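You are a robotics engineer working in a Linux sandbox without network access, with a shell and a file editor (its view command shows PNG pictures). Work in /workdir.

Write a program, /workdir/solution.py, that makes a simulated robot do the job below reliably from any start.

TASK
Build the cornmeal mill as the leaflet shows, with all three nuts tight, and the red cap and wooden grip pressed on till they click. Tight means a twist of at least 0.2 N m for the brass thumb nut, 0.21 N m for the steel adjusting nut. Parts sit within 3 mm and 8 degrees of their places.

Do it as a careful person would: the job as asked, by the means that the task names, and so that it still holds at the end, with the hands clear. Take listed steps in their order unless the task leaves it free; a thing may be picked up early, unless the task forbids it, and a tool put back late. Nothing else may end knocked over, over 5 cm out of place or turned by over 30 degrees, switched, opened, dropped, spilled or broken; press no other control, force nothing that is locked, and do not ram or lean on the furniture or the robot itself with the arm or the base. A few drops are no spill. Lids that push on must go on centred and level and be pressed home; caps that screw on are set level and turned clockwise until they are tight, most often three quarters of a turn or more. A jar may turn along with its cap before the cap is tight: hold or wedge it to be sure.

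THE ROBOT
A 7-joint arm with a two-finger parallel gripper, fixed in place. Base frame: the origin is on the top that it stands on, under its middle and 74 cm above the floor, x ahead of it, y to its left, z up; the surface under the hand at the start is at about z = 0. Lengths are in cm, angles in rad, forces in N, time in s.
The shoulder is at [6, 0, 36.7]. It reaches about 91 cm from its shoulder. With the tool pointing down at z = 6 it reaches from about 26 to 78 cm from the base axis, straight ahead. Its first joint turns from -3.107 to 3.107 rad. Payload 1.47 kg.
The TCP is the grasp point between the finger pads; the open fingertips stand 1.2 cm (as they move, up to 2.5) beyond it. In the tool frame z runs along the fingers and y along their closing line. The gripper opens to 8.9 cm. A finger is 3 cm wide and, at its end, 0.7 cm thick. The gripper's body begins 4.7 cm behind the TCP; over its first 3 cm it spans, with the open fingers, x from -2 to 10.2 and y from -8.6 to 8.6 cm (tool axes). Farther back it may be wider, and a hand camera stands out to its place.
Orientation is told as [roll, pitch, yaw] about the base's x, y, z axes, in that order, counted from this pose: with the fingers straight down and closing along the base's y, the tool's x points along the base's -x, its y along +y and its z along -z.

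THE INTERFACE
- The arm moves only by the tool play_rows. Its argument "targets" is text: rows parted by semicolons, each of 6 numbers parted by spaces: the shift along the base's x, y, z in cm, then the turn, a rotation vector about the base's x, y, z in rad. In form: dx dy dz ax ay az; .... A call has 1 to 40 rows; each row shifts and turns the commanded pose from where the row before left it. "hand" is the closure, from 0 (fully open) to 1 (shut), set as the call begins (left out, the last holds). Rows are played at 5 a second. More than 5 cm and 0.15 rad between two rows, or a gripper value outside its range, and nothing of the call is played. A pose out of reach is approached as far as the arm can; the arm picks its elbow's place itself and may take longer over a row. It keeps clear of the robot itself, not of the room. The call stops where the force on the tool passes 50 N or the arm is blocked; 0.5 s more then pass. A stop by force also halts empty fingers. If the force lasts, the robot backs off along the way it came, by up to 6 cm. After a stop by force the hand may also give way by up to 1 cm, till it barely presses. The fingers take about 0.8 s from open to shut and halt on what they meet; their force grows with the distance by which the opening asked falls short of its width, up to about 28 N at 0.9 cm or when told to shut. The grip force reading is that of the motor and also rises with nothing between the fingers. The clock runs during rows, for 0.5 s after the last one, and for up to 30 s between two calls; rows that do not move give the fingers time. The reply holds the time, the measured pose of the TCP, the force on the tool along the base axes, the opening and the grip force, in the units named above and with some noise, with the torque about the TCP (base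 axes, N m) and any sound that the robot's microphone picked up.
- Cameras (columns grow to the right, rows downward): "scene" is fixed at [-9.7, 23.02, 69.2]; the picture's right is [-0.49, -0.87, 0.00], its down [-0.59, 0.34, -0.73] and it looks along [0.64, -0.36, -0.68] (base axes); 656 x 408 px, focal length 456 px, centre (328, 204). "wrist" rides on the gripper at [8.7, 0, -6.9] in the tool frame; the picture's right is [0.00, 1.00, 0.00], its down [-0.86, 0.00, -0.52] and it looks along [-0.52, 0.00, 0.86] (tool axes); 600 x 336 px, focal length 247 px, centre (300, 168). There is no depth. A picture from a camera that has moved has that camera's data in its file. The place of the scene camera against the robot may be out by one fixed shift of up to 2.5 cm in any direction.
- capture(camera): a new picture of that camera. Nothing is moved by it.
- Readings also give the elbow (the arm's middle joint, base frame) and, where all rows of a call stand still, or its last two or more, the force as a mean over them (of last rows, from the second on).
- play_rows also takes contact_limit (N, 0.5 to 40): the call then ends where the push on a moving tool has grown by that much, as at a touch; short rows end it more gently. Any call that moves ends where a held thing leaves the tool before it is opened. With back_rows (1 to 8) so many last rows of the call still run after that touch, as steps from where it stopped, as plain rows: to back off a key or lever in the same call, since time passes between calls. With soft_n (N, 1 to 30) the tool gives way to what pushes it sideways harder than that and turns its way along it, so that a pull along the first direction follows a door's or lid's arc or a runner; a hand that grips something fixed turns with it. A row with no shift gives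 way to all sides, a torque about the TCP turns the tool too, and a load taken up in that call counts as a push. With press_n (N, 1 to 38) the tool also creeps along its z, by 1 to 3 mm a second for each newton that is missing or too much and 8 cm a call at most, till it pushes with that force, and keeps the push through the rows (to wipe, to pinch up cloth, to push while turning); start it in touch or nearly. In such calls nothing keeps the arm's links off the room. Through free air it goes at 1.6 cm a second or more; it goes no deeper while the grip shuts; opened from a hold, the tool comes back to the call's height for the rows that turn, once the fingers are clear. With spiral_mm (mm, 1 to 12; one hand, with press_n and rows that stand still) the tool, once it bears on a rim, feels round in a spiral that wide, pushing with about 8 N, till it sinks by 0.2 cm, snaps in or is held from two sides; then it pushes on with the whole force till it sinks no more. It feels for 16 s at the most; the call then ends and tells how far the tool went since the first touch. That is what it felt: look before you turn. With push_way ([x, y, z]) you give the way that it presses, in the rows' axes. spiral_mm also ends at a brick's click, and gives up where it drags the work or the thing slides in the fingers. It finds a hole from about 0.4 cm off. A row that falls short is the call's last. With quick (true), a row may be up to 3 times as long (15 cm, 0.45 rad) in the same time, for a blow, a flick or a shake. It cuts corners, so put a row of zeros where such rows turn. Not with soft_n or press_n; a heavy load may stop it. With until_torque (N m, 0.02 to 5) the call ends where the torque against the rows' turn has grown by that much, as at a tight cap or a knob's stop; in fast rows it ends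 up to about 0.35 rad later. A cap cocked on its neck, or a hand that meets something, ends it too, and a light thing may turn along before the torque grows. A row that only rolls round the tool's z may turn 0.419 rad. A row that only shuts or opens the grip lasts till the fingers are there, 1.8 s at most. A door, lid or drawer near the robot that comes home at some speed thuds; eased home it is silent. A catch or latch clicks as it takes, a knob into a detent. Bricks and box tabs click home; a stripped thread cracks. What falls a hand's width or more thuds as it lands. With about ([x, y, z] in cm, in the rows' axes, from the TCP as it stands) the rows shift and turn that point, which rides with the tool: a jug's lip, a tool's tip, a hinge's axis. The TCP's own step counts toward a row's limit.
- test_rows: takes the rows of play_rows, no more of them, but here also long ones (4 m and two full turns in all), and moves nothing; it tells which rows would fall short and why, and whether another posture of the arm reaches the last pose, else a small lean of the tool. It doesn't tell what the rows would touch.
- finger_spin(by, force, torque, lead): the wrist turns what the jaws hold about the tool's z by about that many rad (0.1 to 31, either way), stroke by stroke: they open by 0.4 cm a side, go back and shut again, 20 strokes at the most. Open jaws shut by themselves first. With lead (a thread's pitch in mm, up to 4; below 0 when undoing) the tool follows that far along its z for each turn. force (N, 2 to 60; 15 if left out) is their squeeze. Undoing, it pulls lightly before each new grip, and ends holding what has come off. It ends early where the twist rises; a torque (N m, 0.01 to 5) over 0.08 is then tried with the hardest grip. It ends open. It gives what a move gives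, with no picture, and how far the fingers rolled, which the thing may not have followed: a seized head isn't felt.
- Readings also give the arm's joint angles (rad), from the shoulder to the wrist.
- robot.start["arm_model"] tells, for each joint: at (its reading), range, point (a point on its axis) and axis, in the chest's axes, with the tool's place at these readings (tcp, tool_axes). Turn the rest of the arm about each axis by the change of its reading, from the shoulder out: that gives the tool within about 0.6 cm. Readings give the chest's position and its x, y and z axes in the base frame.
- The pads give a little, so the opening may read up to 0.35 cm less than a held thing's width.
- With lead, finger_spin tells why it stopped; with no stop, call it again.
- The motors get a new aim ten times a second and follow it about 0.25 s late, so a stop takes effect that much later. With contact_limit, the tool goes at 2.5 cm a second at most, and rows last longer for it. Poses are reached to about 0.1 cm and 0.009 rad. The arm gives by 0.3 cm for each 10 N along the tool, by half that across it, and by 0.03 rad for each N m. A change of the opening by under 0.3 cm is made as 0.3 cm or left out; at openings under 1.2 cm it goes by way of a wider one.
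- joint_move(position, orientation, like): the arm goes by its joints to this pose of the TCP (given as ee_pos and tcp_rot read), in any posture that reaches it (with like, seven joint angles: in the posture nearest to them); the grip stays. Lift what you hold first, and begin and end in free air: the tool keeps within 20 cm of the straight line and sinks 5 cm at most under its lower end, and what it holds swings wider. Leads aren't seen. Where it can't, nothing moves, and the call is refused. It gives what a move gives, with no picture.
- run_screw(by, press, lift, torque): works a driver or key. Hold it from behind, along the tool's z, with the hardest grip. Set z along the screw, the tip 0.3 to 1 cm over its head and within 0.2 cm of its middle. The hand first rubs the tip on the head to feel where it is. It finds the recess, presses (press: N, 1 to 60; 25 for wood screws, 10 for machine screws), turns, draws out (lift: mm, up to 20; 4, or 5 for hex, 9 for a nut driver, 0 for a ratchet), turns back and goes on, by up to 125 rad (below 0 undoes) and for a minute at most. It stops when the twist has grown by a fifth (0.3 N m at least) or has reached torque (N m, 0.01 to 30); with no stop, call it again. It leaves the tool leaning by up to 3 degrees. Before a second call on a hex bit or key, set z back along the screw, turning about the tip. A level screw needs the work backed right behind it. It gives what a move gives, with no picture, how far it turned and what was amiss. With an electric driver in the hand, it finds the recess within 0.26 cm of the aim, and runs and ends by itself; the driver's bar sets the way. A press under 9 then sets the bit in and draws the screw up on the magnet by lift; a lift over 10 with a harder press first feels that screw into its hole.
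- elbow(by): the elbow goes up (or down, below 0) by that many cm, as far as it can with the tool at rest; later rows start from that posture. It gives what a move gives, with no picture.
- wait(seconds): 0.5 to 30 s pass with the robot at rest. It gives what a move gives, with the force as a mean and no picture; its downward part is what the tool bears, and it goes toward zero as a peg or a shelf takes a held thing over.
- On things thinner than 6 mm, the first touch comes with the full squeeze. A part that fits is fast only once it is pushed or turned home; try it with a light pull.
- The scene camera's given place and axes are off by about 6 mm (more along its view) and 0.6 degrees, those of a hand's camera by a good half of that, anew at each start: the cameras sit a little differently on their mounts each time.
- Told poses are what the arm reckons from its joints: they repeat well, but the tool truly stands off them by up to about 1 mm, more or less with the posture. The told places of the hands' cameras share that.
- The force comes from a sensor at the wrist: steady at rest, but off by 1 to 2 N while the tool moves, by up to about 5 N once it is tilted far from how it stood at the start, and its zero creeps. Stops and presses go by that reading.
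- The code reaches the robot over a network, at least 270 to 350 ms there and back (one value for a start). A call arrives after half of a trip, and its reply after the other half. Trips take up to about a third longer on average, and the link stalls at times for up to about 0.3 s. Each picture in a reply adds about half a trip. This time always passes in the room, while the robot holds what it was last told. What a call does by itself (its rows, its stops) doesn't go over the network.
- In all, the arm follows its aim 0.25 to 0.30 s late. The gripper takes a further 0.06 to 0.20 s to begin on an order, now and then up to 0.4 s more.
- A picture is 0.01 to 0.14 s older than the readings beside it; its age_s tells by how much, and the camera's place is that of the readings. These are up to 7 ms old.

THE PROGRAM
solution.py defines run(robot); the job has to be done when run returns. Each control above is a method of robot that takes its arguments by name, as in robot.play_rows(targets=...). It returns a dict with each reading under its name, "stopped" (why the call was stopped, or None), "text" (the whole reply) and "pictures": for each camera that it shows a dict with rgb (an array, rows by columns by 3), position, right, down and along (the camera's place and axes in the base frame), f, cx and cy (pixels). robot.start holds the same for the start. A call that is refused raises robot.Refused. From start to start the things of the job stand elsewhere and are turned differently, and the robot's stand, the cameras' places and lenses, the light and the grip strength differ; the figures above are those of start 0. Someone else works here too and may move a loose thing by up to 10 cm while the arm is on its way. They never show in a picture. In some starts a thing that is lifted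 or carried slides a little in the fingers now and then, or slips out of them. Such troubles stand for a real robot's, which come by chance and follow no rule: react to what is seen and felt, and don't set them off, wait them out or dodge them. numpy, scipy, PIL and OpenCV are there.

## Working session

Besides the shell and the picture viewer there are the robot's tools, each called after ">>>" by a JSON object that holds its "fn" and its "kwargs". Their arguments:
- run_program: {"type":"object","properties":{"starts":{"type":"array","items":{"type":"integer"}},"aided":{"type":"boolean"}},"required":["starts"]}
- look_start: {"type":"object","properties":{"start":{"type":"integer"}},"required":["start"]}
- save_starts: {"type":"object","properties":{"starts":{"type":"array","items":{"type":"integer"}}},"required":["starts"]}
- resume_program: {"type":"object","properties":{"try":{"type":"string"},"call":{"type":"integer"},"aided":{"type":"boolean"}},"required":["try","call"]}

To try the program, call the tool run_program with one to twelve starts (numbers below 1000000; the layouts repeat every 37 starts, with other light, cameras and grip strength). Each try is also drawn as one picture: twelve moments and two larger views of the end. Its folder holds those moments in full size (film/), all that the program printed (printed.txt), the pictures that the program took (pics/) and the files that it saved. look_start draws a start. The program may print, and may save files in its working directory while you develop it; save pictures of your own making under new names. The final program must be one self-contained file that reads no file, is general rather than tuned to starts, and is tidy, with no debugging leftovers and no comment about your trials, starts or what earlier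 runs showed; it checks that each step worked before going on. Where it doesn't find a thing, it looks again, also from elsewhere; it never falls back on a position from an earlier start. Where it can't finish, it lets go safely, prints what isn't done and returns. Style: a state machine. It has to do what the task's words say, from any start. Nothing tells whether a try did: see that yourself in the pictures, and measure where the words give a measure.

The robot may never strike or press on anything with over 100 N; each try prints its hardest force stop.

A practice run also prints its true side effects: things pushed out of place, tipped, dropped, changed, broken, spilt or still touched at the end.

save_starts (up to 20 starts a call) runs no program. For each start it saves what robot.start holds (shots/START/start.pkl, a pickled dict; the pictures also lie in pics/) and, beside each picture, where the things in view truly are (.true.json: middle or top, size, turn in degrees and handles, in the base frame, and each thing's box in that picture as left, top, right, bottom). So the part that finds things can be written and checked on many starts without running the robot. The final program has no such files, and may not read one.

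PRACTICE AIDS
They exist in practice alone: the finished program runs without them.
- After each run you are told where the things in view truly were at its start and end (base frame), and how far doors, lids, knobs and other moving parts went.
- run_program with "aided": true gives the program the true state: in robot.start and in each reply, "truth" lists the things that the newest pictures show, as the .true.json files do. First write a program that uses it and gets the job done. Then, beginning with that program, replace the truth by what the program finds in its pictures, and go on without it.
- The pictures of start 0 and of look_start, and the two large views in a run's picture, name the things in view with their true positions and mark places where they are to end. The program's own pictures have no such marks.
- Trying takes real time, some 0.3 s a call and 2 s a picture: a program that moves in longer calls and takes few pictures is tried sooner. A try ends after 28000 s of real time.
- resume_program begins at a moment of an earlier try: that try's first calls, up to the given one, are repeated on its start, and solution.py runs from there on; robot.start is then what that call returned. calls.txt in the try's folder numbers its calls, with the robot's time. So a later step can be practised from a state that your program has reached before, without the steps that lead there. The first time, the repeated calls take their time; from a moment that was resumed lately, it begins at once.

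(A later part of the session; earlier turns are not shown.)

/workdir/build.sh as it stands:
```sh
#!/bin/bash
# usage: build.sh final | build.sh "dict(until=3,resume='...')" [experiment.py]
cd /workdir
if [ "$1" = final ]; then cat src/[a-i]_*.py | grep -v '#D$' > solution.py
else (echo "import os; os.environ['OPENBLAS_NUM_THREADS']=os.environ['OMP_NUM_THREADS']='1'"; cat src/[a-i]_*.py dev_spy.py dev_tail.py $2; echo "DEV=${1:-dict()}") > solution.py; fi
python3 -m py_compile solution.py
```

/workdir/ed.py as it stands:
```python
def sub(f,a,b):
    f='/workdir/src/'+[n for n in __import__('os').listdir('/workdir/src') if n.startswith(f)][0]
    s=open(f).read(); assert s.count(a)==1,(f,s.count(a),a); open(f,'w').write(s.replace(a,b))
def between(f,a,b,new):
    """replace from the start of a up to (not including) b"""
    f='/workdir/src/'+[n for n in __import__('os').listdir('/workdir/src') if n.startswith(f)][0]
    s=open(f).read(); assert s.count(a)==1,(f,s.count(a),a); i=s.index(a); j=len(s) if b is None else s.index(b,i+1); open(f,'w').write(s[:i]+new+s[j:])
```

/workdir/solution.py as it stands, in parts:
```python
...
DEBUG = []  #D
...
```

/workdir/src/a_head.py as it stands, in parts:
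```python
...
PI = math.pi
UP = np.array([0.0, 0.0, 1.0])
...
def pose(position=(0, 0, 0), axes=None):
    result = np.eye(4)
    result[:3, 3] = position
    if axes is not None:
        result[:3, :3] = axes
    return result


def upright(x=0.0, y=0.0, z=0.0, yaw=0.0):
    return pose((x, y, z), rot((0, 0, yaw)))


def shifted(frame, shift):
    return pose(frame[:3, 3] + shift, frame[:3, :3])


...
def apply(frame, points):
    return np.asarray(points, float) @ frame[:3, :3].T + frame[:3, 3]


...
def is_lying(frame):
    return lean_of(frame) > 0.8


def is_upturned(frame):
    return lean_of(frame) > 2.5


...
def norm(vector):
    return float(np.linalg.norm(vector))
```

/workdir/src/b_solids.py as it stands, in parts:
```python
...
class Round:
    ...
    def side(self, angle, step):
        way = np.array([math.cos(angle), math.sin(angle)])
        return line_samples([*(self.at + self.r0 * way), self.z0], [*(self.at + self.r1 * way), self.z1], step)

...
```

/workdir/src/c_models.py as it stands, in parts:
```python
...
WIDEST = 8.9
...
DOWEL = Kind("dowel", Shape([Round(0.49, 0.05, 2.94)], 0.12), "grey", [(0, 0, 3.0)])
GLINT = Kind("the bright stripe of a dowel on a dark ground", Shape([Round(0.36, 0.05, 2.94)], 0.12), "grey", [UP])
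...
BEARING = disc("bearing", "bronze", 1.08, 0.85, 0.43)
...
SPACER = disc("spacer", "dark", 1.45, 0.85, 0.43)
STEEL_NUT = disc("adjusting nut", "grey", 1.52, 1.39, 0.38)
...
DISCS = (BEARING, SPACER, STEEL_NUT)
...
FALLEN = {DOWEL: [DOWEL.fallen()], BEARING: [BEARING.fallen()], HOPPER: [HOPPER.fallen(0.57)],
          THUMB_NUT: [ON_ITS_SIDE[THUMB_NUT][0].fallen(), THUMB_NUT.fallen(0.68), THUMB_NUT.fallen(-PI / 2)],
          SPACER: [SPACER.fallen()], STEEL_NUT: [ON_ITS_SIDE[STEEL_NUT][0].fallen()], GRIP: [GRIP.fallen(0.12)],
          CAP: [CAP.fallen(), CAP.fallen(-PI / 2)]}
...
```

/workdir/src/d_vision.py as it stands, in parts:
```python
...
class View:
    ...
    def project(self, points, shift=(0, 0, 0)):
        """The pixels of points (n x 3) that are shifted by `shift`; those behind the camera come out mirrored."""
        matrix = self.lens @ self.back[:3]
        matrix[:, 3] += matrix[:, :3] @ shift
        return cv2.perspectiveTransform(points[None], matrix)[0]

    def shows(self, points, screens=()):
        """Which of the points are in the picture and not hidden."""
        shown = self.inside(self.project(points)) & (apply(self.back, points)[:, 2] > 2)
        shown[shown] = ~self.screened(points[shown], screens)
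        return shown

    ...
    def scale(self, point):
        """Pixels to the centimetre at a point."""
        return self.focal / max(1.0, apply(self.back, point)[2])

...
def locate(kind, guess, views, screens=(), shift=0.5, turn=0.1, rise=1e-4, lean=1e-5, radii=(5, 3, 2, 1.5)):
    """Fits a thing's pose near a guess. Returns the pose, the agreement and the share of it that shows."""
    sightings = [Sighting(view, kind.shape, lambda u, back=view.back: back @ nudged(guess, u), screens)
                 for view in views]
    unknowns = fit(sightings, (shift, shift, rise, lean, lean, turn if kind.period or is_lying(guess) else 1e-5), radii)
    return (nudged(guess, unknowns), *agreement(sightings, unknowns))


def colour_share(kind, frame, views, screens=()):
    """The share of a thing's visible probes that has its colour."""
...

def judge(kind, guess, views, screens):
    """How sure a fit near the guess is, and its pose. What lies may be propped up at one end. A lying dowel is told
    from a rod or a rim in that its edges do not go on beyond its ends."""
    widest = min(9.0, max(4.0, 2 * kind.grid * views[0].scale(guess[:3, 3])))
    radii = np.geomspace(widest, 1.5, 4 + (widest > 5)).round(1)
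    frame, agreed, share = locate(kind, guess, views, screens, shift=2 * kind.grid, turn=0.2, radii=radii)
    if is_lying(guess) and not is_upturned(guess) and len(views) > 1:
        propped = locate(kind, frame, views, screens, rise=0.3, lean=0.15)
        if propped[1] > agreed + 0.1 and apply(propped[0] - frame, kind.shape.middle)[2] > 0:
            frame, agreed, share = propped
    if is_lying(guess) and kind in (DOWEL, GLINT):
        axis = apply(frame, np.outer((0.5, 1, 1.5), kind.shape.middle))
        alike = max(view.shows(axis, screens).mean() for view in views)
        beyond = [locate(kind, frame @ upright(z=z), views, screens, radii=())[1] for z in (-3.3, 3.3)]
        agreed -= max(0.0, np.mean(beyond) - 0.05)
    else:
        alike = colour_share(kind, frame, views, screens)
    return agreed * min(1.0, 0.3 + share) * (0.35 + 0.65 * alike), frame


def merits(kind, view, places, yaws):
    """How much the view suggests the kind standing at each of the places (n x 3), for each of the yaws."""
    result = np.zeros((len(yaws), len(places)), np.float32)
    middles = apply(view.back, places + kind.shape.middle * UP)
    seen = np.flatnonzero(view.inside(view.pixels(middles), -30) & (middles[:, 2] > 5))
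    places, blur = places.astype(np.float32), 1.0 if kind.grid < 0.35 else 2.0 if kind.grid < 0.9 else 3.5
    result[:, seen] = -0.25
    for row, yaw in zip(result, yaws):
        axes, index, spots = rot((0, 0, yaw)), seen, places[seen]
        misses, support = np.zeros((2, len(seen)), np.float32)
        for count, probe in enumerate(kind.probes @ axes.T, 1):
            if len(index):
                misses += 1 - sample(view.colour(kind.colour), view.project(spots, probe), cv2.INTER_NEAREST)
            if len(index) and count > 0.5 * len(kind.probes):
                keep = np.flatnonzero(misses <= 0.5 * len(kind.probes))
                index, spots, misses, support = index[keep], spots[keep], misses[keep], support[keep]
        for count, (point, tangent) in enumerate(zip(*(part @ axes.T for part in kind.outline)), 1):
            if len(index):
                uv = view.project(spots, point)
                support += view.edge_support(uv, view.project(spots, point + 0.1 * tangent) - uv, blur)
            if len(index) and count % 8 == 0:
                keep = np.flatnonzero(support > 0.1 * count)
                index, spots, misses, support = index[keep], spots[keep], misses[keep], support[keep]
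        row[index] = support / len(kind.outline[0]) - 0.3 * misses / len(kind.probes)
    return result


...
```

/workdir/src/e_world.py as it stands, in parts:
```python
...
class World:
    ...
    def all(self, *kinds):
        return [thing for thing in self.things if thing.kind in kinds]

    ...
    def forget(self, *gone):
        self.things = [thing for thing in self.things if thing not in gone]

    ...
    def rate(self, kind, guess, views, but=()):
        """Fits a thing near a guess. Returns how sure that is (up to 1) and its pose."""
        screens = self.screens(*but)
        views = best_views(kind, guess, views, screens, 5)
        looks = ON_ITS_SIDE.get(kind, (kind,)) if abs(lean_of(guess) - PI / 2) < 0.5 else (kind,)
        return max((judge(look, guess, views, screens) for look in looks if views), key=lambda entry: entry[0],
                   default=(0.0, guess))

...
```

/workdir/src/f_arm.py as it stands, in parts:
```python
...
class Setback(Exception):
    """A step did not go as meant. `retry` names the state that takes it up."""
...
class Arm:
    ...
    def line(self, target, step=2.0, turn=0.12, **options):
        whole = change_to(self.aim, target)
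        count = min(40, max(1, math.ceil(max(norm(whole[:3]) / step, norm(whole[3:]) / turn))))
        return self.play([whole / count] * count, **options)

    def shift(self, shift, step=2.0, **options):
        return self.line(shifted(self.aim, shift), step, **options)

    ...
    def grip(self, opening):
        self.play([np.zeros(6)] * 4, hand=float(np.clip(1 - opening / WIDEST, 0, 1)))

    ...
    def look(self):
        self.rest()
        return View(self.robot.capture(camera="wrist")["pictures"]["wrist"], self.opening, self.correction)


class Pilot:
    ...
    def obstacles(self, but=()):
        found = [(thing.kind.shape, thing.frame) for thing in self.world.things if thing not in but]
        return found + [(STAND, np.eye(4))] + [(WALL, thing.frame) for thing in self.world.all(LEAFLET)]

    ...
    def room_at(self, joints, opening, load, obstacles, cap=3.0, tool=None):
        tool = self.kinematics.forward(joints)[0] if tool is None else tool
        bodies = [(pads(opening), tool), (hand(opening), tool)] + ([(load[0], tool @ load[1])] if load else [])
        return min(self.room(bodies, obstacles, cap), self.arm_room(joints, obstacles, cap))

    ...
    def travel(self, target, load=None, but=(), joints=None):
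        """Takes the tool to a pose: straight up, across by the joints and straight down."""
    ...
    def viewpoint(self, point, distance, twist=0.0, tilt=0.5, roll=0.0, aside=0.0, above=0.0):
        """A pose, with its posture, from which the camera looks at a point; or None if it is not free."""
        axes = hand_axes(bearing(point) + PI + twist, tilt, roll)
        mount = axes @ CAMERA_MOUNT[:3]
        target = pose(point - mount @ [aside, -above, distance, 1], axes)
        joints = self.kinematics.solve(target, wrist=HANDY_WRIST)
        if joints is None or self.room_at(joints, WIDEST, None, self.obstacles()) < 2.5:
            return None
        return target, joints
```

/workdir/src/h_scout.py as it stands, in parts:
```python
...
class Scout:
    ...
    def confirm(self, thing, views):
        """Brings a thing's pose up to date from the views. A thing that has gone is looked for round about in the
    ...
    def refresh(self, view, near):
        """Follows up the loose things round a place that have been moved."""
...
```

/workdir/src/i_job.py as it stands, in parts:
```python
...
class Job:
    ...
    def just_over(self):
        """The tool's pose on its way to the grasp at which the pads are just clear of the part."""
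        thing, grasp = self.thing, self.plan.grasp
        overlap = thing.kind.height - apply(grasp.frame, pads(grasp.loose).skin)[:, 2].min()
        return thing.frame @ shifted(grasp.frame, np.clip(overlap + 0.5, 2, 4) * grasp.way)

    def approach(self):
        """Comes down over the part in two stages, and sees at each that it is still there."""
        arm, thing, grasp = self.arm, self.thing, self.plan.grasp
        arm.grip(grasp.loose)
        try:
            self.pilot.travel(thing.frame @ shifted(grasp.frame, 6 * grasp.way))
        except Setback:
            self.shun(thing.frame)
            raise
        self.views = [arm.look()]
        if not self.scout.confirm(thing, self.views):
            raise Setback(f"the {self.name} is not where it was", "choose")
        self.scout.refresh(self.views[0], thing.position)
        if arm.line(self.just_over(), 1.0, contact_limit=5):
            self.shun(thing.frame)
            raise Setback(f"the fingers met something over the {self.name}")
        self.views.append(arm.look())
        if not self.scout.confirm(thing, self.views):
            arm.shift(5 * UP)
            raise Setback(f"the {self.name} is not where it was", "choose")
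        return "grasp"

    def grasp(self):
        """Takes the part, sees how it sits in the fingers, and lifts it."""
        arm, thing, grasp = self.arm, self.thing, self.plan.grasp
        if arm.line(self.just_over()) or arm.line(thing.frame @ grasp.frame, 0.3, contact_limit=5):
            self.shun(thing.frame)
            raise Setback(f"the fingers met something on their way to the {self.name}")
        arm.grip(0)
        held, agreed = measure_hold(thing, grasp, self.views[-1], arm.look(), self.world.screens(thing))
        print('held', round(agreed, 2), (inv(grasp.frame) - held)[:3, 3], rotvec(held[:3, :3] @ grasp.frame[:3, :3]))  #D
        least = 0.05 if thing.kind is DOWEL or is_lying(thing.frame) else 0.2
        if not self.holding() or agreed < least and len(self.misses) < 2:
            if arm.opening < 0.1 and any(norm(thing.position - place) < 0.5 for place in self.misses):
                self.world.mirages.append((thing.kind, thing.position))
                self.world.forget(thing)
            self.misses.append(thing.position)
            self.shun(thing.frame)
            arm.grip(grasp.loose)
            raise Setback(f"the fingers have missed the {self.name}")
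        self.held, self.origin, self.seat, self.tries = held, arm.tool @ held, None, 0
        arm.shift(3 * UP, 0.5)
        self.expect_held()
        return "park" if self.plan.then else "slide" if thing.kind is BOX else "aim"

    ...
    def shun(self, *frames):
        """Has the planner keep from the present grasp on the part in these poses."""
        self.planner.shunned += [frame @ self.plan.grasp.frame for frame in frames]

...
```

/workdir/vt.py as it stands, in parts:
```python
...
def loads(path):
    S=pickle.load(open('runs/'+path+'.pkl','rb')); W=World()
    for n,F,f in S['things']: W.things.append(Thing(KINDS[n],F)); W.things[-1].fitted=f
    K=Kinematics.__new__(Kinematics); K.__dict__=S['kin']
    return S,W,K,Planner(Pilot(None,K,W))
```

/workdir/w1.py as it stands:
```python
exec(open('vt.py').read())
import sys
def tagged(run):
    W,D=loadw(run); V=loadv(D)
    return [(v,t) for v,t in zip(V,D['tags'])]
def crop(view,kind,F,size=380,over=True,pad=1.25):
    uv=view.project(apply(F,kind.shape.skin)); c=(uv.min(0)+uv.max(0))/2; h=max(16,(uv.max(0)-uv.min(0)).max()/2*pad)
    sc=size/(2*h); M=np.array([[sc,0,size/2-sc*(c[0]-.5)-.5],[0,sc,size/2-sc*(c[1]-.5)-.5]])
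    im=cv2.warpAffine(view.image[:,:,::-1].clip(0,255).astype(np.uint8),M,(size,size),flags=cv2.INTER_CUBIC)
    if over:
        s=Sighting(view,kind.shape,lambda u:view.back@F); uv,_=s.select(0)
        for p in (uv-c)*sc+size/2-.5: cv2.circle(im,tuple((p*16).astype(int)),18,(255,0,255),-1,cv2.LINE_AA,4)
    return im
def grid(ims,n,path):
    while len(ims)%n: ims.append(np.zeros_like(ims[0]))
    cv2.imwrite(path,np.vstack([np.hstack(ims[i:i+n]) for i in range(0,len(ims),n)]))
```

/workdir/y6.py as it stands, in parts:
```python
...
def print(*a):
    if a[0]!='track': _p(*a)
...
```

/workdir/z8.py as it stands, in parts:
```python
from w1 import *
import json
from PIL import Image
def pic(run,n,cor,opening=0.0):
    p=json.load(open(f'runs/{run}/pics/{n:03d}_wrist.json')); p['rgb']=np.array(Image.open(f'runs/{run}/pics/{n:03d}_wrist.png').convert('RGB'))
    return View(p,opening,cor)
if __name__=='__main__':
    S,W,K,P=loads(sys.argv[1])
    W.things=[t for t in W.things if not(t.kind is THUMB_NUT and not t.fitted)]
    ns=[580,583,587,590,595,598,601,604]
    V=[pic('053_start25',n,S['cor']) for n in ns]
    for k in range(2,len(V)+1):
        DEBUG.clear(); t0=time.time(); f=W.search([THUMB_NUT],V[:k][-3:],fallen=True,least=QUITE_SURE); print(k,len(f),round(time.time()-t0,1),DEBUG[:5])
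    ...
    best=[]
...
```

```bash
cd /workdir && export OMP_NUM_THREADS=1 OPENBLAS_NUM_THREADS=1; cat > z18.py <<'E'
from z8 import *
import os
def test(run,st,k,spots):
    S,W,K,P=loads(run+'/'+st); cor=S['cor']; W.forget(*W.all(k))
    ns=sorted(int(f[:-10]) for f in os.listdir(f'runs/{run}/pics') if f.endswith('_wrist.png'))
    A=[pic(run,n,cor) for n in ns]
    for p in spots:
        p=np.array(p); c=[v for v in A if norm(v.project(p[None])[0]-v.centre)<25 and 12<v.scale(p)<18.5][:3]
        if not c: print(p,'none'); continue
        r=max((W.rate(k,upright(*p[:2],p[2]-k.shape.high[0],yaw)@FALLEN[k][0].rest,c) for yaw in np.arange(8)*PI/8),key=lambda e:e[0])
        print(run,k.name,p,len(c),round(r[0],2))
test('063_start5','st_847',BEARING,[(63.535,27.762,1.08),(63.07,23.12,1.08),(71.018,18.053,1.48),(66.34,18.527,1.48),(79.2,16.69,1.48),(83.6,16.22,1.48)])
test('063_start8','st_145',BEARING,[(81.223,13.109,1.08),(76.945,13.097,1.08),(82.089,19.069,1.48),(74.058,19.065,1.48)])
test('063_start8','st_145',STEEL_NUT,[(74.375,23.476,1.92),(22.489,19.096,1.92)])
test('062_start5','st_255',SPACER,[(76.276,36.914,1.85)])
E
python3 z18.py; cat > e1.py <<'E'
exec(open('ed.py').read())
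sub('f','''        if joints is None or self.room_at(joints, WIDEST, None, self.obstacles()) < 2.5:
            return None
''','''        openings = WIDEST, round(self.arm.opening, 1)
        if joints is None or min(self.room_at(joints, each, None, self.obstacles()) for each in openings) < 2.5:
            return None
''')
between('d','def judge(','def merits(','''def judge(kind, guess, views, screens):
    """How sure a fit near the guess is, and its pose. What lies may be propped up at one end. A lying dowel or disc
    is told from a rod or a rim in that its edges do not go on beyond its ends."""
    widest = min(9.0, max(4.0, 2 * kind.grid * views[0].scale(guess[:3, 3])))
    radii = np.geomspace(widest, 1.5, 4 + (widest > 5)).round(1)
    frame, agreed, share = locate(kind, guess, views, screens, shift=2 * kind.grid, turn=0.2, radii=radii)
    if is_lying(guess) and not is_upturned(guess) and len(views) > 1:
        propped = locate(kind, frame, views, screens, rise=0.3, lean=0.15)
        if propped[1] > agreed + 0.1 and apply(propped[0] - frame, kind.shape.middle)[2] > 0:
            frame, agreed, share = propped
    if is_lying(guess) and kind in (DOWEL, GLINT, *DISCS):
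        along = np.cross(UP, frame[:3, 2]) if kind in DISCS else frame[:3, 2]
        beyond = [locate(kind, shifted(frame, way * along), views, screens, radii=())[1] for way in (-3.3, 3.3)]
        agreed -= max(0.0, np.mean(beyond) - 0.05)
    if is_lying(guess) and kind in (DOWEL, GLINT):
        axis = apply(frame, np.outer((0.5, 1, 1.5), kind.shape.middle))
        alike = max(view.shows(axis, screens).mean() for view in views)
    else:
        alike = colour_share(kind, frame, views, screens)
    return agreed * min(1.0, 0.3 + share) * (0.35 + 0.65 * alike), frame


''')
between('i','    def approach(self):','    def grasp(self):','''    def approach(self):
        """Comes down over the part in two stages, and sees at each that it is still there."""
        arm, thing, grasp = self.arm, self.thing, self.plan.grasp
        arm.grip(grasp.loose)
        try:
            self.pilot.travel(thing.frame @ shifted(grasp.frame, 6 * grasp.way))
        except Setback:
            self.shun(thing.frame)
            raise
        self.views = []
        self.expect_there(0.0)
        self.scout.refresh(self.views[0], thing.position)
        if arm.line(self.just_over(), 1.0, contact_limit=5):
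            self.shun(thing.frame)
            raise Setback(f"the fingers met something over the {self.name}")
        self.expect_there(5.0)
        return "grasp"

    def expect_there(self, retreat):
        """Sees that the part is in its place. If it is missed again and again, it may be hidden from this side."""
        self.views.append(self.arm.look())
        if not self.scout.confirm(self.thing, self.views):
            if self.setbacks:
                self.shun(self.origin)
            if retreat:
                self.arm.shift(retreat * UP)
            raise Setback(f"the {self.name} is not where it was", "choose")

''')
E
python3 e1.py; echo; python3 z18.py
```

```text
063_start5 bearing [63.535 27.762  1.08 ] 1 0.24
063_start5 bearing [63.07 23.12  1.08] 3 0.34
063_start5 bearing [71.018 18.053  1.48 ] 3 0.35
063_start5 bearing [66.34  18.527  1.48 ] 3 0.24
063_start5 bearing [79.2  16.69  1.48] 1 0.31
063_start5 bearing [83.6  16.22  1.48] 3 0.3
063_start8 bearing [81.223 13.109  1.08 ] 3 0.26
063_start8 bearing [76.945 13.097  1.08 ] 3 0.2
063_start8 bearing [82.089 19.069  1.48 ] 3 0.33
063_start8 bearing [74.058 19.065  1.48 ] 3 0.45
063_start8 adjusting nut [74.375 23.476  1.92 ] 3 0.36
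063_start8 adjusting nut [22.489 19.096  1.92 ] 3 0.3
062_start5 spacer [76.276 36.914  1.85 ] 3 0.36

063_start5 bearing [63.535 27.762  1.08 ] 1 0.12
063_start5 bearing [63.07 23.12  1.08] 3 0.15
063_start5 bearing [71.018 18.053  1.48 ] 3 0.18
063_start5 bearing [66.34  18.527  1.48 ] 3 0.24
063_start5 bearing [79.2  16.69  1.48] 1 0.23
063_start5 bearing [83.6  16.22  1.48] 3 0.15
063_start8 bearing [81.223 13.109  1.08 ] 3 0.17
063_start8 bearing [76.945 13.097  1.08 ] 3 0.05
063_start8 bearing [82.089 19.069  1.48 ] 3 0.33
063_start8 bearing [74.058 19.065  1.48 ] 3 0.45
063_start8 adjusting nut [74.375 23.476  1.92 ] 3 0.36
063_start8 adjusting nut [22.489 19.096  1.92 ] 3 0.3
062_start5 spacer [76.276 36.914  1.85 ] 3 0.36
```

```bash
cd /workdir; ./build.sh "dict(drops=(4,12,11),save=('seek',),seed=2)" x4.py
```

```text
(no output)
```

>>> {"fn": "run_program", "kwargs": {"starts": [5,8], "aided": true}}

```text
start 5: the program ran to its end; ended at 993 s after 498 calls; force stops 0; side effects: none; picture: runs/064_start5/film.png
truly, at the start (base frame, cm): cornmeal mill base middle [48.4, 34.5, 10.3], turned 0.0 degrees; meal scoop box middle [30.8, 26.6, 1.8], turned 0.0 degrees; steel dowel middle [21.0, 45.5, 2.2], turned 0.0 degrees; lower grinding burr middle [16.5, 37.5, 1.3], turned 0.0 degrees; bronze bearing middle [24.0, 37.5, 0.9], turned 0.0 degrees; upper grinding burr middle [31.2, 43.0, 4.7], turned 0.0 degrees; green burr housing middle [76.4, 42.7, 3.3], turned -6.0 degrees; cream hopper middle [83.1, 31.5, 2.5], turned -6.0 degrees; green crank middle [79.1, 21.5, 2.2], turned -180.0 degrees; black spacer middle [21.0, 23.6, 0.9], turned -12.0 degrees; brass thumb nut middle [16.0, 30.0, 1.3], turned 0.0 degrees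; brass thumb nut middle [23.0, 30.0, 1.3], turned 0.0 degrees; steel adjusting nut middle [25.9, 13.5, 0.7], turned 33.0 degrees; red spindle cap middle [68.3, 25.9, 1.3], turned -6.0 degrees; wooden crank grip middle [70.0, 33.3, 2.8], turned -6.0 degrees
truly, at the end (base frame, cm): cornmeal mill base middle [48.4, 34.5, 10.3], turned 0.0 degrees; meal scoop box middle [30.8, 26.6, 1.8], turned 0.0 degrees; steel dowel middle [21.0, 45.5, 2.2], turned 0.0 degrees; lower grinding burr middle [16.5, 37.5, 1.3], turned 0.0 degrees; bronze bearing middle [23.9, 38.0, 0.9], turned 14.0 degrees; upper grinding burr middle [31.2, 43.0, 4.7], turned 0.0 degrees; green burr housing middle [76.4, 42.7, 3.3], turned -6.0 degrees; cream hopper middle [83.1, 31.5, 2.5], turned -6.0 degrees; green crank middle [72.7, 21.1, 2.2], turned -179.0 degrees; black spacer middle [22.0, 33.0, 0.9], turned -63.0 degrees; brass thumb nut middle [16.0, 30.0, 1.3], turned 0.0 degrees; brass thumb nut middle [23.1, 30.0, 1.3], turned 2.0 degrees; steel adjusting nut middle [30.6, 36.0, 1.1], turned -116.0 degrees; red spindle cap middle [68.3, 25.9, 1.3], turned -6.0 degrees; wooden crank grip middle [70.1, 33.3, 2.8], turned -6.0 degrees; speckled enamel tray middle [24.0, 34.0, 0.8], turned 0.0 degrees

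start 8: the program ran to its end; ended at 1301 s after 667 calls; force stops 0; side effects: none; picture: runs/064_start8/film.png
truly, at the start (base frame, cm): cornmeal mill base middle [49.7, 29.0, 10.3], turned 6.0 degrees; meal scoop box middle [30.8, 21.6, 1.8], turned 0.0 degrees; steel dowel middle [16.0, 40.5, 2.2], turned 0.0 degrees; steel dowel middle [21.0, 40.5, 2.2], turned 0.0 degrees; lower grinding burr middle [16.5, 32.5, 1.3], turned 0.0 degrees; bronze bearing middle [24.0, 32.5, 0.9], turned 0.0 degrees; upper grinding burr middle [31.2, 38.0, 4.7], turned 0.0 degrees; green burr housing middle [74.5, 39.0, 3.3], turned 0.0 degrees; cream hopper middle [82.2, 28.5, 2.5], turned 0.0 degrees; green crank middle [74.0, 5.9, 1.8], turned -54.0 degrees; black spacer middle [24.7, 8.1, 0.5], turned 89.0 degrees; brass thumb nut middle [16.0, 25.0, 1.3], turned 0.0 degrees; brass thumb nut middle [23.0, 25.0, 1.3], turned 0.0 degrees; steel adjusting nut middle [22.0, 17.2, 1.1], turned 127.0 degrees; red spindle cap middle [68.0, 21.5, 1.3], turned 0.0 degrees; wooden crank grip middle [69.0, 29.0, 2.8], turned 0.0 degrees
truly, at the end (base frame, cm): cornmeal mill base middle [49.7, 29.0, 10.3], turned 6.0 degrees; meal scoop box middle [30.8, 21.6, 1.8], turned 0.0 degrees; steel dowel middle [16.0, 40.5, 2.2], turned 0.0 degrees; steel dowel middle [21.0, 40.5, 2.2], turned 0.0 degrees; lower grinding burr middle [16.5, 32.5, 1.3], turned 0.0 degrees; bronze bearing middle [85.9, 20.9, 1.5], turned 135.0 degrees; upper grinding burr middle [31.2, 38.0, 4.7], turned 0.0 degrees; green burr housing middle [74.5, 39.0, 3.3], turned 0.0 degrees; cream hopper middle [82.2, 28.5, 2.5], turned 0.0 degrees; green crank middle [74.0, 5.9,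 1.8], turned -54.0 degrees; black spacer middle [32.2, 31.0, 0.9], turned -177.0 degrees; brass thumb nut middle [16.0, 25.0, 1.3], turned 0.0 degrees; brass thumb nut middle [23.0, 25.0, 1.3], turned 0.0 degrees; steel adjusting nut middle [24.5, 33.0, 1.1], turned -157.0 degrees; red spindle cap middle [68.0, 21.5, 1.3], turned 0.0 degrees; wooden crank grip middle [69.0, 29.0, 2.8], turned 0.0 degrees
```

```bash
cd /workdir; for r in 064_start5 064_start8; do grep -h -E "########|^inspect [0-9] 0.[4-9]|^[a-z_]+: " runs/$r/log.txt | cut -c1-130; grep -c ^inspect runs/$r/log.txt; done
```

```text
######## TEST bearing
######## DROPPED bearing 0 [74.616 26.521  1.48 ]
inspect 3 0.62 90 [74.65  27.314  1.48 ] [0.3, 0, 0.62, 0]
inspect 3 0.59 90 [74.468 26.789  1.48 ] [0.3, 0, 0.59, 0]
inspect 3 0.67 90 [81.741 22.849  1.48 ] [0.34, 0, 0.67, 0]
inspect 3 0.9 0 [24.323 38.002  0.825] [0.9, 0, 0.25, 0]
######## RETAKEN bearing 0 ('bronze bearing', array([ 0.05, -0.04,  0.04]), 0)
######## TEST adjusting nut
######## DROPPED adjusting nut 0 [26.769 42.495  1.92 ]
inspect 3 0.47 90 [26.597 41.661  1.92 ] [0.26, 0, 0.47, 0]
inspect 3 0.91 0 [30.533 35.98   1.095] [0.91, 0, 0.3, 0]
######## RETAKEN adjusting nut 0 ('steel adjusting nut', array([ 0.07,  0.05, -0.01]), 0)
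######## TEST spacer
######## DROPPED spacer 0 [19.976 34.305  1.85 ]
inspect 3 0.7 90 [19.76  33.381  1.85 ] [0.3, 0, 0.7, 0]
drag: the spacer was out of reach
inspect 3 0.84 0 [21.998 32.973  0.825] [0.84, 0, 0.26, 0]
######## RETAKEN spacer 1 ('black spacer', array([-0.05,  0.03,  0.04]), 180)
9
######## TEST bearing
######## DROPPED bearing 0 [86.269 21.282  1.48 ]
inspect 3 0.41 90 [63.17  41.975  1.08 ] [0.18, 0, 0.41, 0]
seek: the bearing is not in sight
seek: the bearing is not in sight
seek: the bearing is not in sight
######## FAILED bearing 9 
######## TEST adjusting nut
######## DROPPED adjusting nut 0 [26.775 37.473  1.92 ]
inspect 3 0.47 90 [26.265 36.965  1.92 ] [0.27, 0, 0.47, 0]
inspect 3 0.52 90 [74.029 19.173  1.92 ] [0.22, 0, 0.52, 0]
inspect 3 0.93 0 [24.474 32.967  1.095] [0.93, 0, 0.16, 0]
######## RETAKEN adjusting nut 0 ('steel adjusting nut', array([0.1 , 0.04, 0.04]), 0)
######## TEST spacer
######## DROPPED spacer 0 [22.274 19.409  1.85 ]
inspect 3 0.73 90 [21.929 18.928  1.85 ] [0.3, 0, 0.73, 0]
inspect 3 0.84 0 [32.225 31.039  0.825] [0.84, 0, 0.31, 0]
######## RETAKEN spacer 0 ('black spacer', array([0.  , 0.03, 0.  ]), 180)
19
```

```bash
cd /workdir && ./build.sh final && cp solution.py final_065.py && rm -rf src_065 && cp -r src src_065 && awk 'length>120' solution.py | wc -l; grep -c "DEBUG\|#D\|hook" solution.py; wc -l solution.py; python3 -m pyflakes solution.py 2>&1 | head
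```

```text
0
0
2351 solution.py
python3.13: No module named pyflakes
```

>>> {"fn": "run_program", "kwargs": {"starts": [35,36,51,52,53]}}

```text
start 35: the program ran to its end; ended at 1741 s after 796 calls; force stops 0; side effects: none; picture: runs/065_start35/film.png
truly, at the start (base frame, cm): cornmeal mill base middle [44.8, 38.2, 10.3], turned 4.0 degrees; meal scoop box middle [25.8, 26.6, 1.8], turned 0.0 degrees; steel dowel middle [11.0, 45.5, 2.2], turned 0.0 degrees; steel dowel middle [16.0, 45.5, 2.2], turned 0.0 degrees; lower grinding burr middle [11.5, 37.5, 1.3], turned 0.0 degrees; bronze bearing middle [19.0, 37.5, 0.9], turned 0.0 degrees; upper grinding burr middle [26.2, 43.0, 4.7], turned 0.0 degrees; green burr housing middle [69.5, 44.0, 3.3], turned 0.0 degrees; cream hopper middle [77.2, 33.5, 2.5], turned 0.0 degrees; green crank middle [76.8, 6.9, 1.8], turned 5.0 degrees; black spacer middle [11.0, 23.0, 0.9], turned 0.0 degrees; brass thumb nut middle [11.0, 30.0, 1.3], turned 0.0 degrees; brass thumb nut middle [18.0, 30.0, 1.3], turned 0.0 degrees; steel adjusting nut middle [18.9, 8.9, 0.7], turned 147.0 degrees; red spindle cap middle [63.0, 26.5, 1.3], turned 0.0 degrees; wooden crank grip middle [64.0, 34.0, 2.8], turned 0.0 degrees
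truly, at the end (base frame, cm): cornmeal mill base middle [44.8, 38.2, 10.3], turned 4.0 degrees; meal scoop box middle [44.9, 36.5, 2.6], turned 4.0 degrees; upper grinding burr middle [44.7, 40.0, 12.4], turned 8.0 degrees; green burr housing middle [44.6, 40.0, 9.1], turned 4.0 degrees; cream hopper middle [44.6, 40.0, 13.1], turned 30.0 degrees; green crank middle [48.3, 40.4, 17.2], turned 8.0 degrees; black spacer middle [11.0, 23.0, 0.9], turned 0.0 degrees; brass thumb nut middle [37.2, 39.4, 7.8], turned 117.0 degrees; brass thumb nut middle [52.1, 40.4, 7.8], turned 51.0 degrees; steel adjusting nut middle [18.9, 8.9, 0.7], turned 147.0 degrees; red spindle cap middle [63.0, 26.5, 1.3], turned 0.0 degrees; wooden crank grip middle [64.0, 34.0, 2.8], turned 0.0 degrees; speckled enamel tray middle [19.0, 34.0, 0.8], turned 0.0 degrees
grasp: the thumb nut has left the fingers
aim: the arm was stopped on its way (stopped in row 5: the held thing left the tool; the commanded pose is now the measured one)
drag: the spacer can't be reached
drag: the spacer can't be reached
drag: the spacer can't be reached
drag: the spacer can't be reached
drag: the spacer can't be reached
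drag: the spacer can't be reached
drag: the spacer can't be reached
drag: the spacer can't be reached
drag: the spacer can't be reached
Not done: spacer, adjusting nut, wooden grip, red cap.

start 36: the program ran to its end; ended at 1646 s after 772 calls; force stops 0; side effects: none; picture: runs/065_start36/film.png
truly, at the start (base frame, cm): cornmeal mill base middle [39.7, 30.9, 10.3], turned 80.0 degrees; meal scoop box middle [20.8, 26.6, 1.8], turned 0.0 degrees; steel dowel middle [6.0, 45.5, 2.2], turned 0.0 degrees; steel dowel middle [11.0, 45.5, 2.2], turned 0.0 degrees; lower grinding burr middle [6.5, 37.5, 1.3], turned 0.0 degrees; bronze bearing middle [14.0, 37.5, 0.9], turned 0.0 degrees; upper grinding burr middle [21.2, 43.0, 4.7], turned 0.0 degrees; green burr housing middle [64.9, 43.0, 3.3], turned -4.0 degrees; cream hopper middle [71.9, 32.0, 2.5], turned -4.0 degrees; green crank middle [68.1, 21.6, 2.2], turned -4.0 degrees; black spacer middle [6.0, 23.0, 0.9], turned 0.0 degrees; brass thumb nut middle [6.0, 30.0, 1.3], turned 0.0 degrees; brass thumb nut middle [13.0, 30.0, 1.3], turned 0.0 degrees; steel adjusting nut middle [13.0, 23.0, 1.1], turned 0.0 degrees; red spindle cap middle [57.3, 26.0, 1.3], turned -4.0 degrees; wooden crank grip middle [58.8, 33.4, 2.8], turned -4.0 degrees
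truly, at the end (base frame, cm): cornmeal mill base middle [39.7, 30.9, 10.3], turned 80.0 degrees; meal scoop box middle [41.4, 30.4, 2.6], turned 80.0 degrees; upper grinding burr middle [38.0, 31.2, 12.4], turned -38.0 degrees; green burr housing middle [37.9, 31.1, 9.1], turned -101.0 degrees; cream hopper middle [37.9, 31.1, 13.1], turned 15.0 degrees; green crank middle [38.5, 34.8, 17.2], turned 82.0 degrees; black spacer middle [6.0, 23.0, 0.9], turned 0.0 degrees; brass thumb nut middle [39.3, 38.6, 7.8], turned 53.0 degrees; brass thumb nut middle [36.6, 23.8, 7.8], turned -87.0 degrees; steel adjusting nut middle [13.0, 23.0, 1.1], turned 0.0 degrees; red spindle cap middle [57.3, 26.0, 1.3], turned -4.0 degrees; wooden crank grip middle [58.8, 33.4, 2.8], turned -4.0 degrees; speckled enamel tray middle [14.0, 34.0, 0.8], turned 0.0 degrees
drag: the spacer can't be reached
drag: the spacer can't be reached
drag: the spacer can't be reached
drag: the spacer can't be reached
drag: the spacer can't be reached
drag: the spacer can't be reached
drag: the spacer can't be reached
drag: the spacer can't be reached
drag: the spacer can't be reached
Not done: spacer, adjusting nut, wooden grip, red cap.

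start 51: the program ran to its end; ended at 1814 s after 964 calls; force stops 0; side effects: none; picture: runs/065_start51/film.png
truly, at the start (base frame, cm): cornmeal mill base middle [54.6, -8.0, 10.3], turned -124.0 degrees; meal scoop box middle [37.1, 0.6, 1.8], turned -45.0 degrees; steel dowel middle [40.0, 24.4, 2.2], turned -45.0 degrees; steel dowel middle [43.5, 20.9, 2.2], turned -45.0 degrees; lower grinding burr middle [34.6, 18.4, 1.3], turned -45.0 degrees; bronze bearing middle [40.0, 13.1, 0.9], turned -45.0 degrees; upper grinding burr middle [48.9, 11.9, 4.7], turned -45.0 degrees; green burr housing middle [80.3, -18.0, 3.3], turned -45.0 degrees; cream hopper middle [78.3, -30.9, 2.5], turned -45.0 degrees; green crank middle [67.6, -35.5, 2.2], turned 138.0 degrees; black spacer middle [17.4, -2.1, 0.5], turned 87.0 degrees; brass thumb nut middle [29.0, 13.4, 1.3], turned -45.0 degrees; brass thumb nut middle [33.9, 8.5, 1.3], turned -45.0 degrees; steel adjusting nut middle [29.0, 3.5, 1.1], turned -45.0 degrees; red spindle cap middle [63.3, -25.8, 1.3], turned -45.0 degrees; wooden crank grip middle [69.3, -21.2, 2.8], turned -45.0 degrees
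truly, at the end (base frame, cm): cornmeal mill base middle [54.6, -8.0, 10.3], turned -123.0 degrees; meal scoop box middle [53.1, -6.9, 2.6], turned -124.0 degrees; upper grinding burr middle [56.0, -8.9, 12.4], turned 59.0 degrees; green burr housing middle [56.0, -8.8, 9.1], turned 57.0 degrees; cream hopper middle [56.0, -8.8, 13.1], turned -2.0 degrees; green crank middle [54.1, -11.8, 17.4], turned -124.0 degrees; black spacer middle [56.1, -8.9, 17.2], turned 29.0 degrees; brass thumb nut middle [60.2, -2.7, 7.8], turned -82.0 degrees; brass thumb nut middle [51.9, -15.2, 7.8], turned -58.0 degrees; steel adjusting nut middle [56.0, -8.9, 18.4], turned -56.0 degrees; red spindle cap middle [56.0, -8.9, 20.4], turned 42.0 degrees; wooden crank grip middle [51.9, -15.1, 19.2], turned -32.0 degrees; mill leaflet middle [74.1, 10.4, 13.3], turned -45.0 degrees; pale yellow enamel tray middle [74.2, -26.2, 0.6], turned -45.0 degrees; speckled enamel tray middle [37.5, 10.6, 0.8], turned -45.0 degrees
aim: the arm was stopped on its way (the held thing left the tool; the commanded pose is now the measured one)
drag: the thumb nut was out of reach
The mill is built.

start 52: the program ran to its end; ended at 1668 s after 899 calls; force stops 0; side effects: none; picture: runs/065_start52/film.png
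truly, at the start (base frame, cm): cornmeal mill base middle [57.1, -6.7, 10.3], turned -155.0 degrees; meal scoop box middle [37.3, -0.3, 1.8], turned -44.0 degrees; steel dowel middle [39.8, 23.6, 2.2], turned -44.0 degrees; steel dowel middle [43.4, 20.1, 2.2], turned -44.0 degrees; lower grinding burr middle [34.6, 17.5, 1.3], turned -44.0 degrees; bronze bearing middle [40.0, 12.3, 0.9], turned -44.0 degrees; upper grinding burr middle [49.0, 11.2, 4.7], turned -44.0 degrees; green burr housing middle [81.5, -20.2, 3.3], turned -48.0 degrees; cream hopper middle [78.9, -32.9, 2.5], turned -48.0 degrees; green crank middle [62.8, -42.0, 1.8], turned -25.0 degrees; black spacer middle [24.2, 7.4, 0.9], turned -44.0 degrees; brass thumb nut middle [29.0, 12.4, 1.3], turned -44.0 degrees; brass thumb nut middle [34.1, 7.6, 1.3], turned -44.0 degrees; steel adjusting nut middle [29.2, 2.5, 1.1], turned -44.0 degrees; red spindle cap middle [64.2, -27.1, 1.3], turned -48.0 degrees; wooden crank grip middle [70.4, -22.8, 2.8], turned -48.0 degrees
truly, at the end (base frame, cm): cornmeal mill base middle [57.1, -6.7, 10.3], turned -155.0 degrees; meal scoop box middle [56.2, -5.1, 2.6], turned -156.0 degrees; upper grinding burr middle [57.8, -8.4, 12.4], turned -32.0 degrees; green burr housing middle [57.8, -8.3, 9.1], turned -156.0 degrees; cream hopper middle [57.7, -8.3, 13.1], turned -8.0 degrees; green crank middle [54.6, -9.8, 17.4], turned -156.0 degrees; black spacer middle [57.8, -8.3, 17.2], turned -87.0 degrees; brass thumb nut middle [51.0, -11.4, 7.8], turned 100.0 degrees; brass thumb nut middle [64.6, -5.2, 7.8], turned 85.0 degrees; steel adjusting nut middle [57.8, -8.3, 18.4], turned -84.0 degrees; red spindle cap middle [57.8, -8.3, 20.4], turned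 -67.0 degrees; wooden crank grip middle [51.0, -11.5, 19.2], turned -40.0 degrees; mill leaflet middle [74.1, 10.4, 13.3], turned -45.0 degrees; pale yellow enamel tray middle [75.1, -28.0, 0.6], turned -48.0 degrees; speckled enamel tray middle [37.6, 9.8, 0.8], turned -44.0 degrees
The mill is built.

start 53: the program ran to its end; ended at 1772 s after 969 calls; force stops 0; side effects: none; picture: runs/065_start53/film.png
truly, at the start (base frame, cm): cornmeal mill base middle [48.9, 30.5, 10.3], turned 75.0 degrees; meal scoop box middle [30.8, 21.6, 1.8], turned 0.0 degrees; steel dowel middle [16.0, 40.5, 2.2], turned 0.0 degrees; steel dowel middle [21.0, 40.5, 2.2], turned 0.0 degrees; lower grinding burr middle [16.5, 32.5, 1.3], turned 0.0 degrees; bronze bearing middle [24.0, 32.5, 0.9], turned 0.0 degrees; upper grinding burr middle [31.2, 38.0, 4.7], turned 0.0 degrees; green burr housing middle [74.5, 39.0, 3.3], turned 0.0 degrees; cream hopper middle [82.2, 28.5, 2.5], turned 0.0 degrees; green crank middle [79.0, 17.8, 2.2], turned 0.0 degrees; black spacer middle [16.0, 18.0, 0.9], turned 0.0 degrees; brass thumb nut middle [16.0, 25.0, 1.3], turned 0.0 degrees; brass thumb nut middle [23.0, 25.0, 1.3], turned 0.0 degrees; steel adjusting nut middle [25.6, 5.8, 0.7], turned 44.0 degrees; red spindle cap middle [68.0, 21.5, 1.3], turned 0.0 degrees; wooden crank grip middle [69.0, 29.0, 2.8], turned 0.0 degrees
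truly, at the end (base frame, cm): cornmeal mill base middle [48.9, 30.5, 10.3], turned 75.0 degrees; meal scoop box middle [50.7, 30.1, 2.6], turned 75.0 degrees; upper grinding burr middle [47.2, 31.1, 12.4], turned -44.0 degrees; green burr housing middle [47.3, 31.0, 9.1], turned -105.0 degrees; cream hopper middle [47.4, 31.0, 13.1], turned 106.0 degrees; green crank middle [48.1, 34.5, 17.4], turned 74.0 degrees; black spacer middle [47.2, 31.0, 17.2], turned -7.0 degrees; brass thumb nut middle [49.1, 38.2, 7.8], turned 77.0 degrees; brass thumb nut middle [45.3, 23.7, 7.8], turned -104.0 degrees; steel adjusting nut middle [47.2, 31.0, 18.4], turned 110.0 degrees; red spindle cap middle [47.2, 31.0, 20.4], turned 30.0 degrees; wooden crank grip middle [49.2, 38.3, 19.2], turned 15.0 degrees; mill leaflet middle [50.0, 54.7, 13.3], turned 0.0 degrees; speckled enamel tray middle [24.0, 29.0, 0.8], turned 0.0 degrees; pale yellow enamel tray middle [76.0, 29.0, 0.6], turned 0.0 degrees
drag: the spacer was out of reach
line_up: the crank was not in line
The mill is built.
```

```bash
cd /workdir; cmp solution.py final_065.py; ls runs/065_start35 runs/065_start36 | head -20
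```

```text
runs/065_start35:
calls.txt
film
film.png
pics
printed.txt
solution.py

runs/065_start36:
calls.txt
film
film.png
pics
printed.txt
solution.py
```

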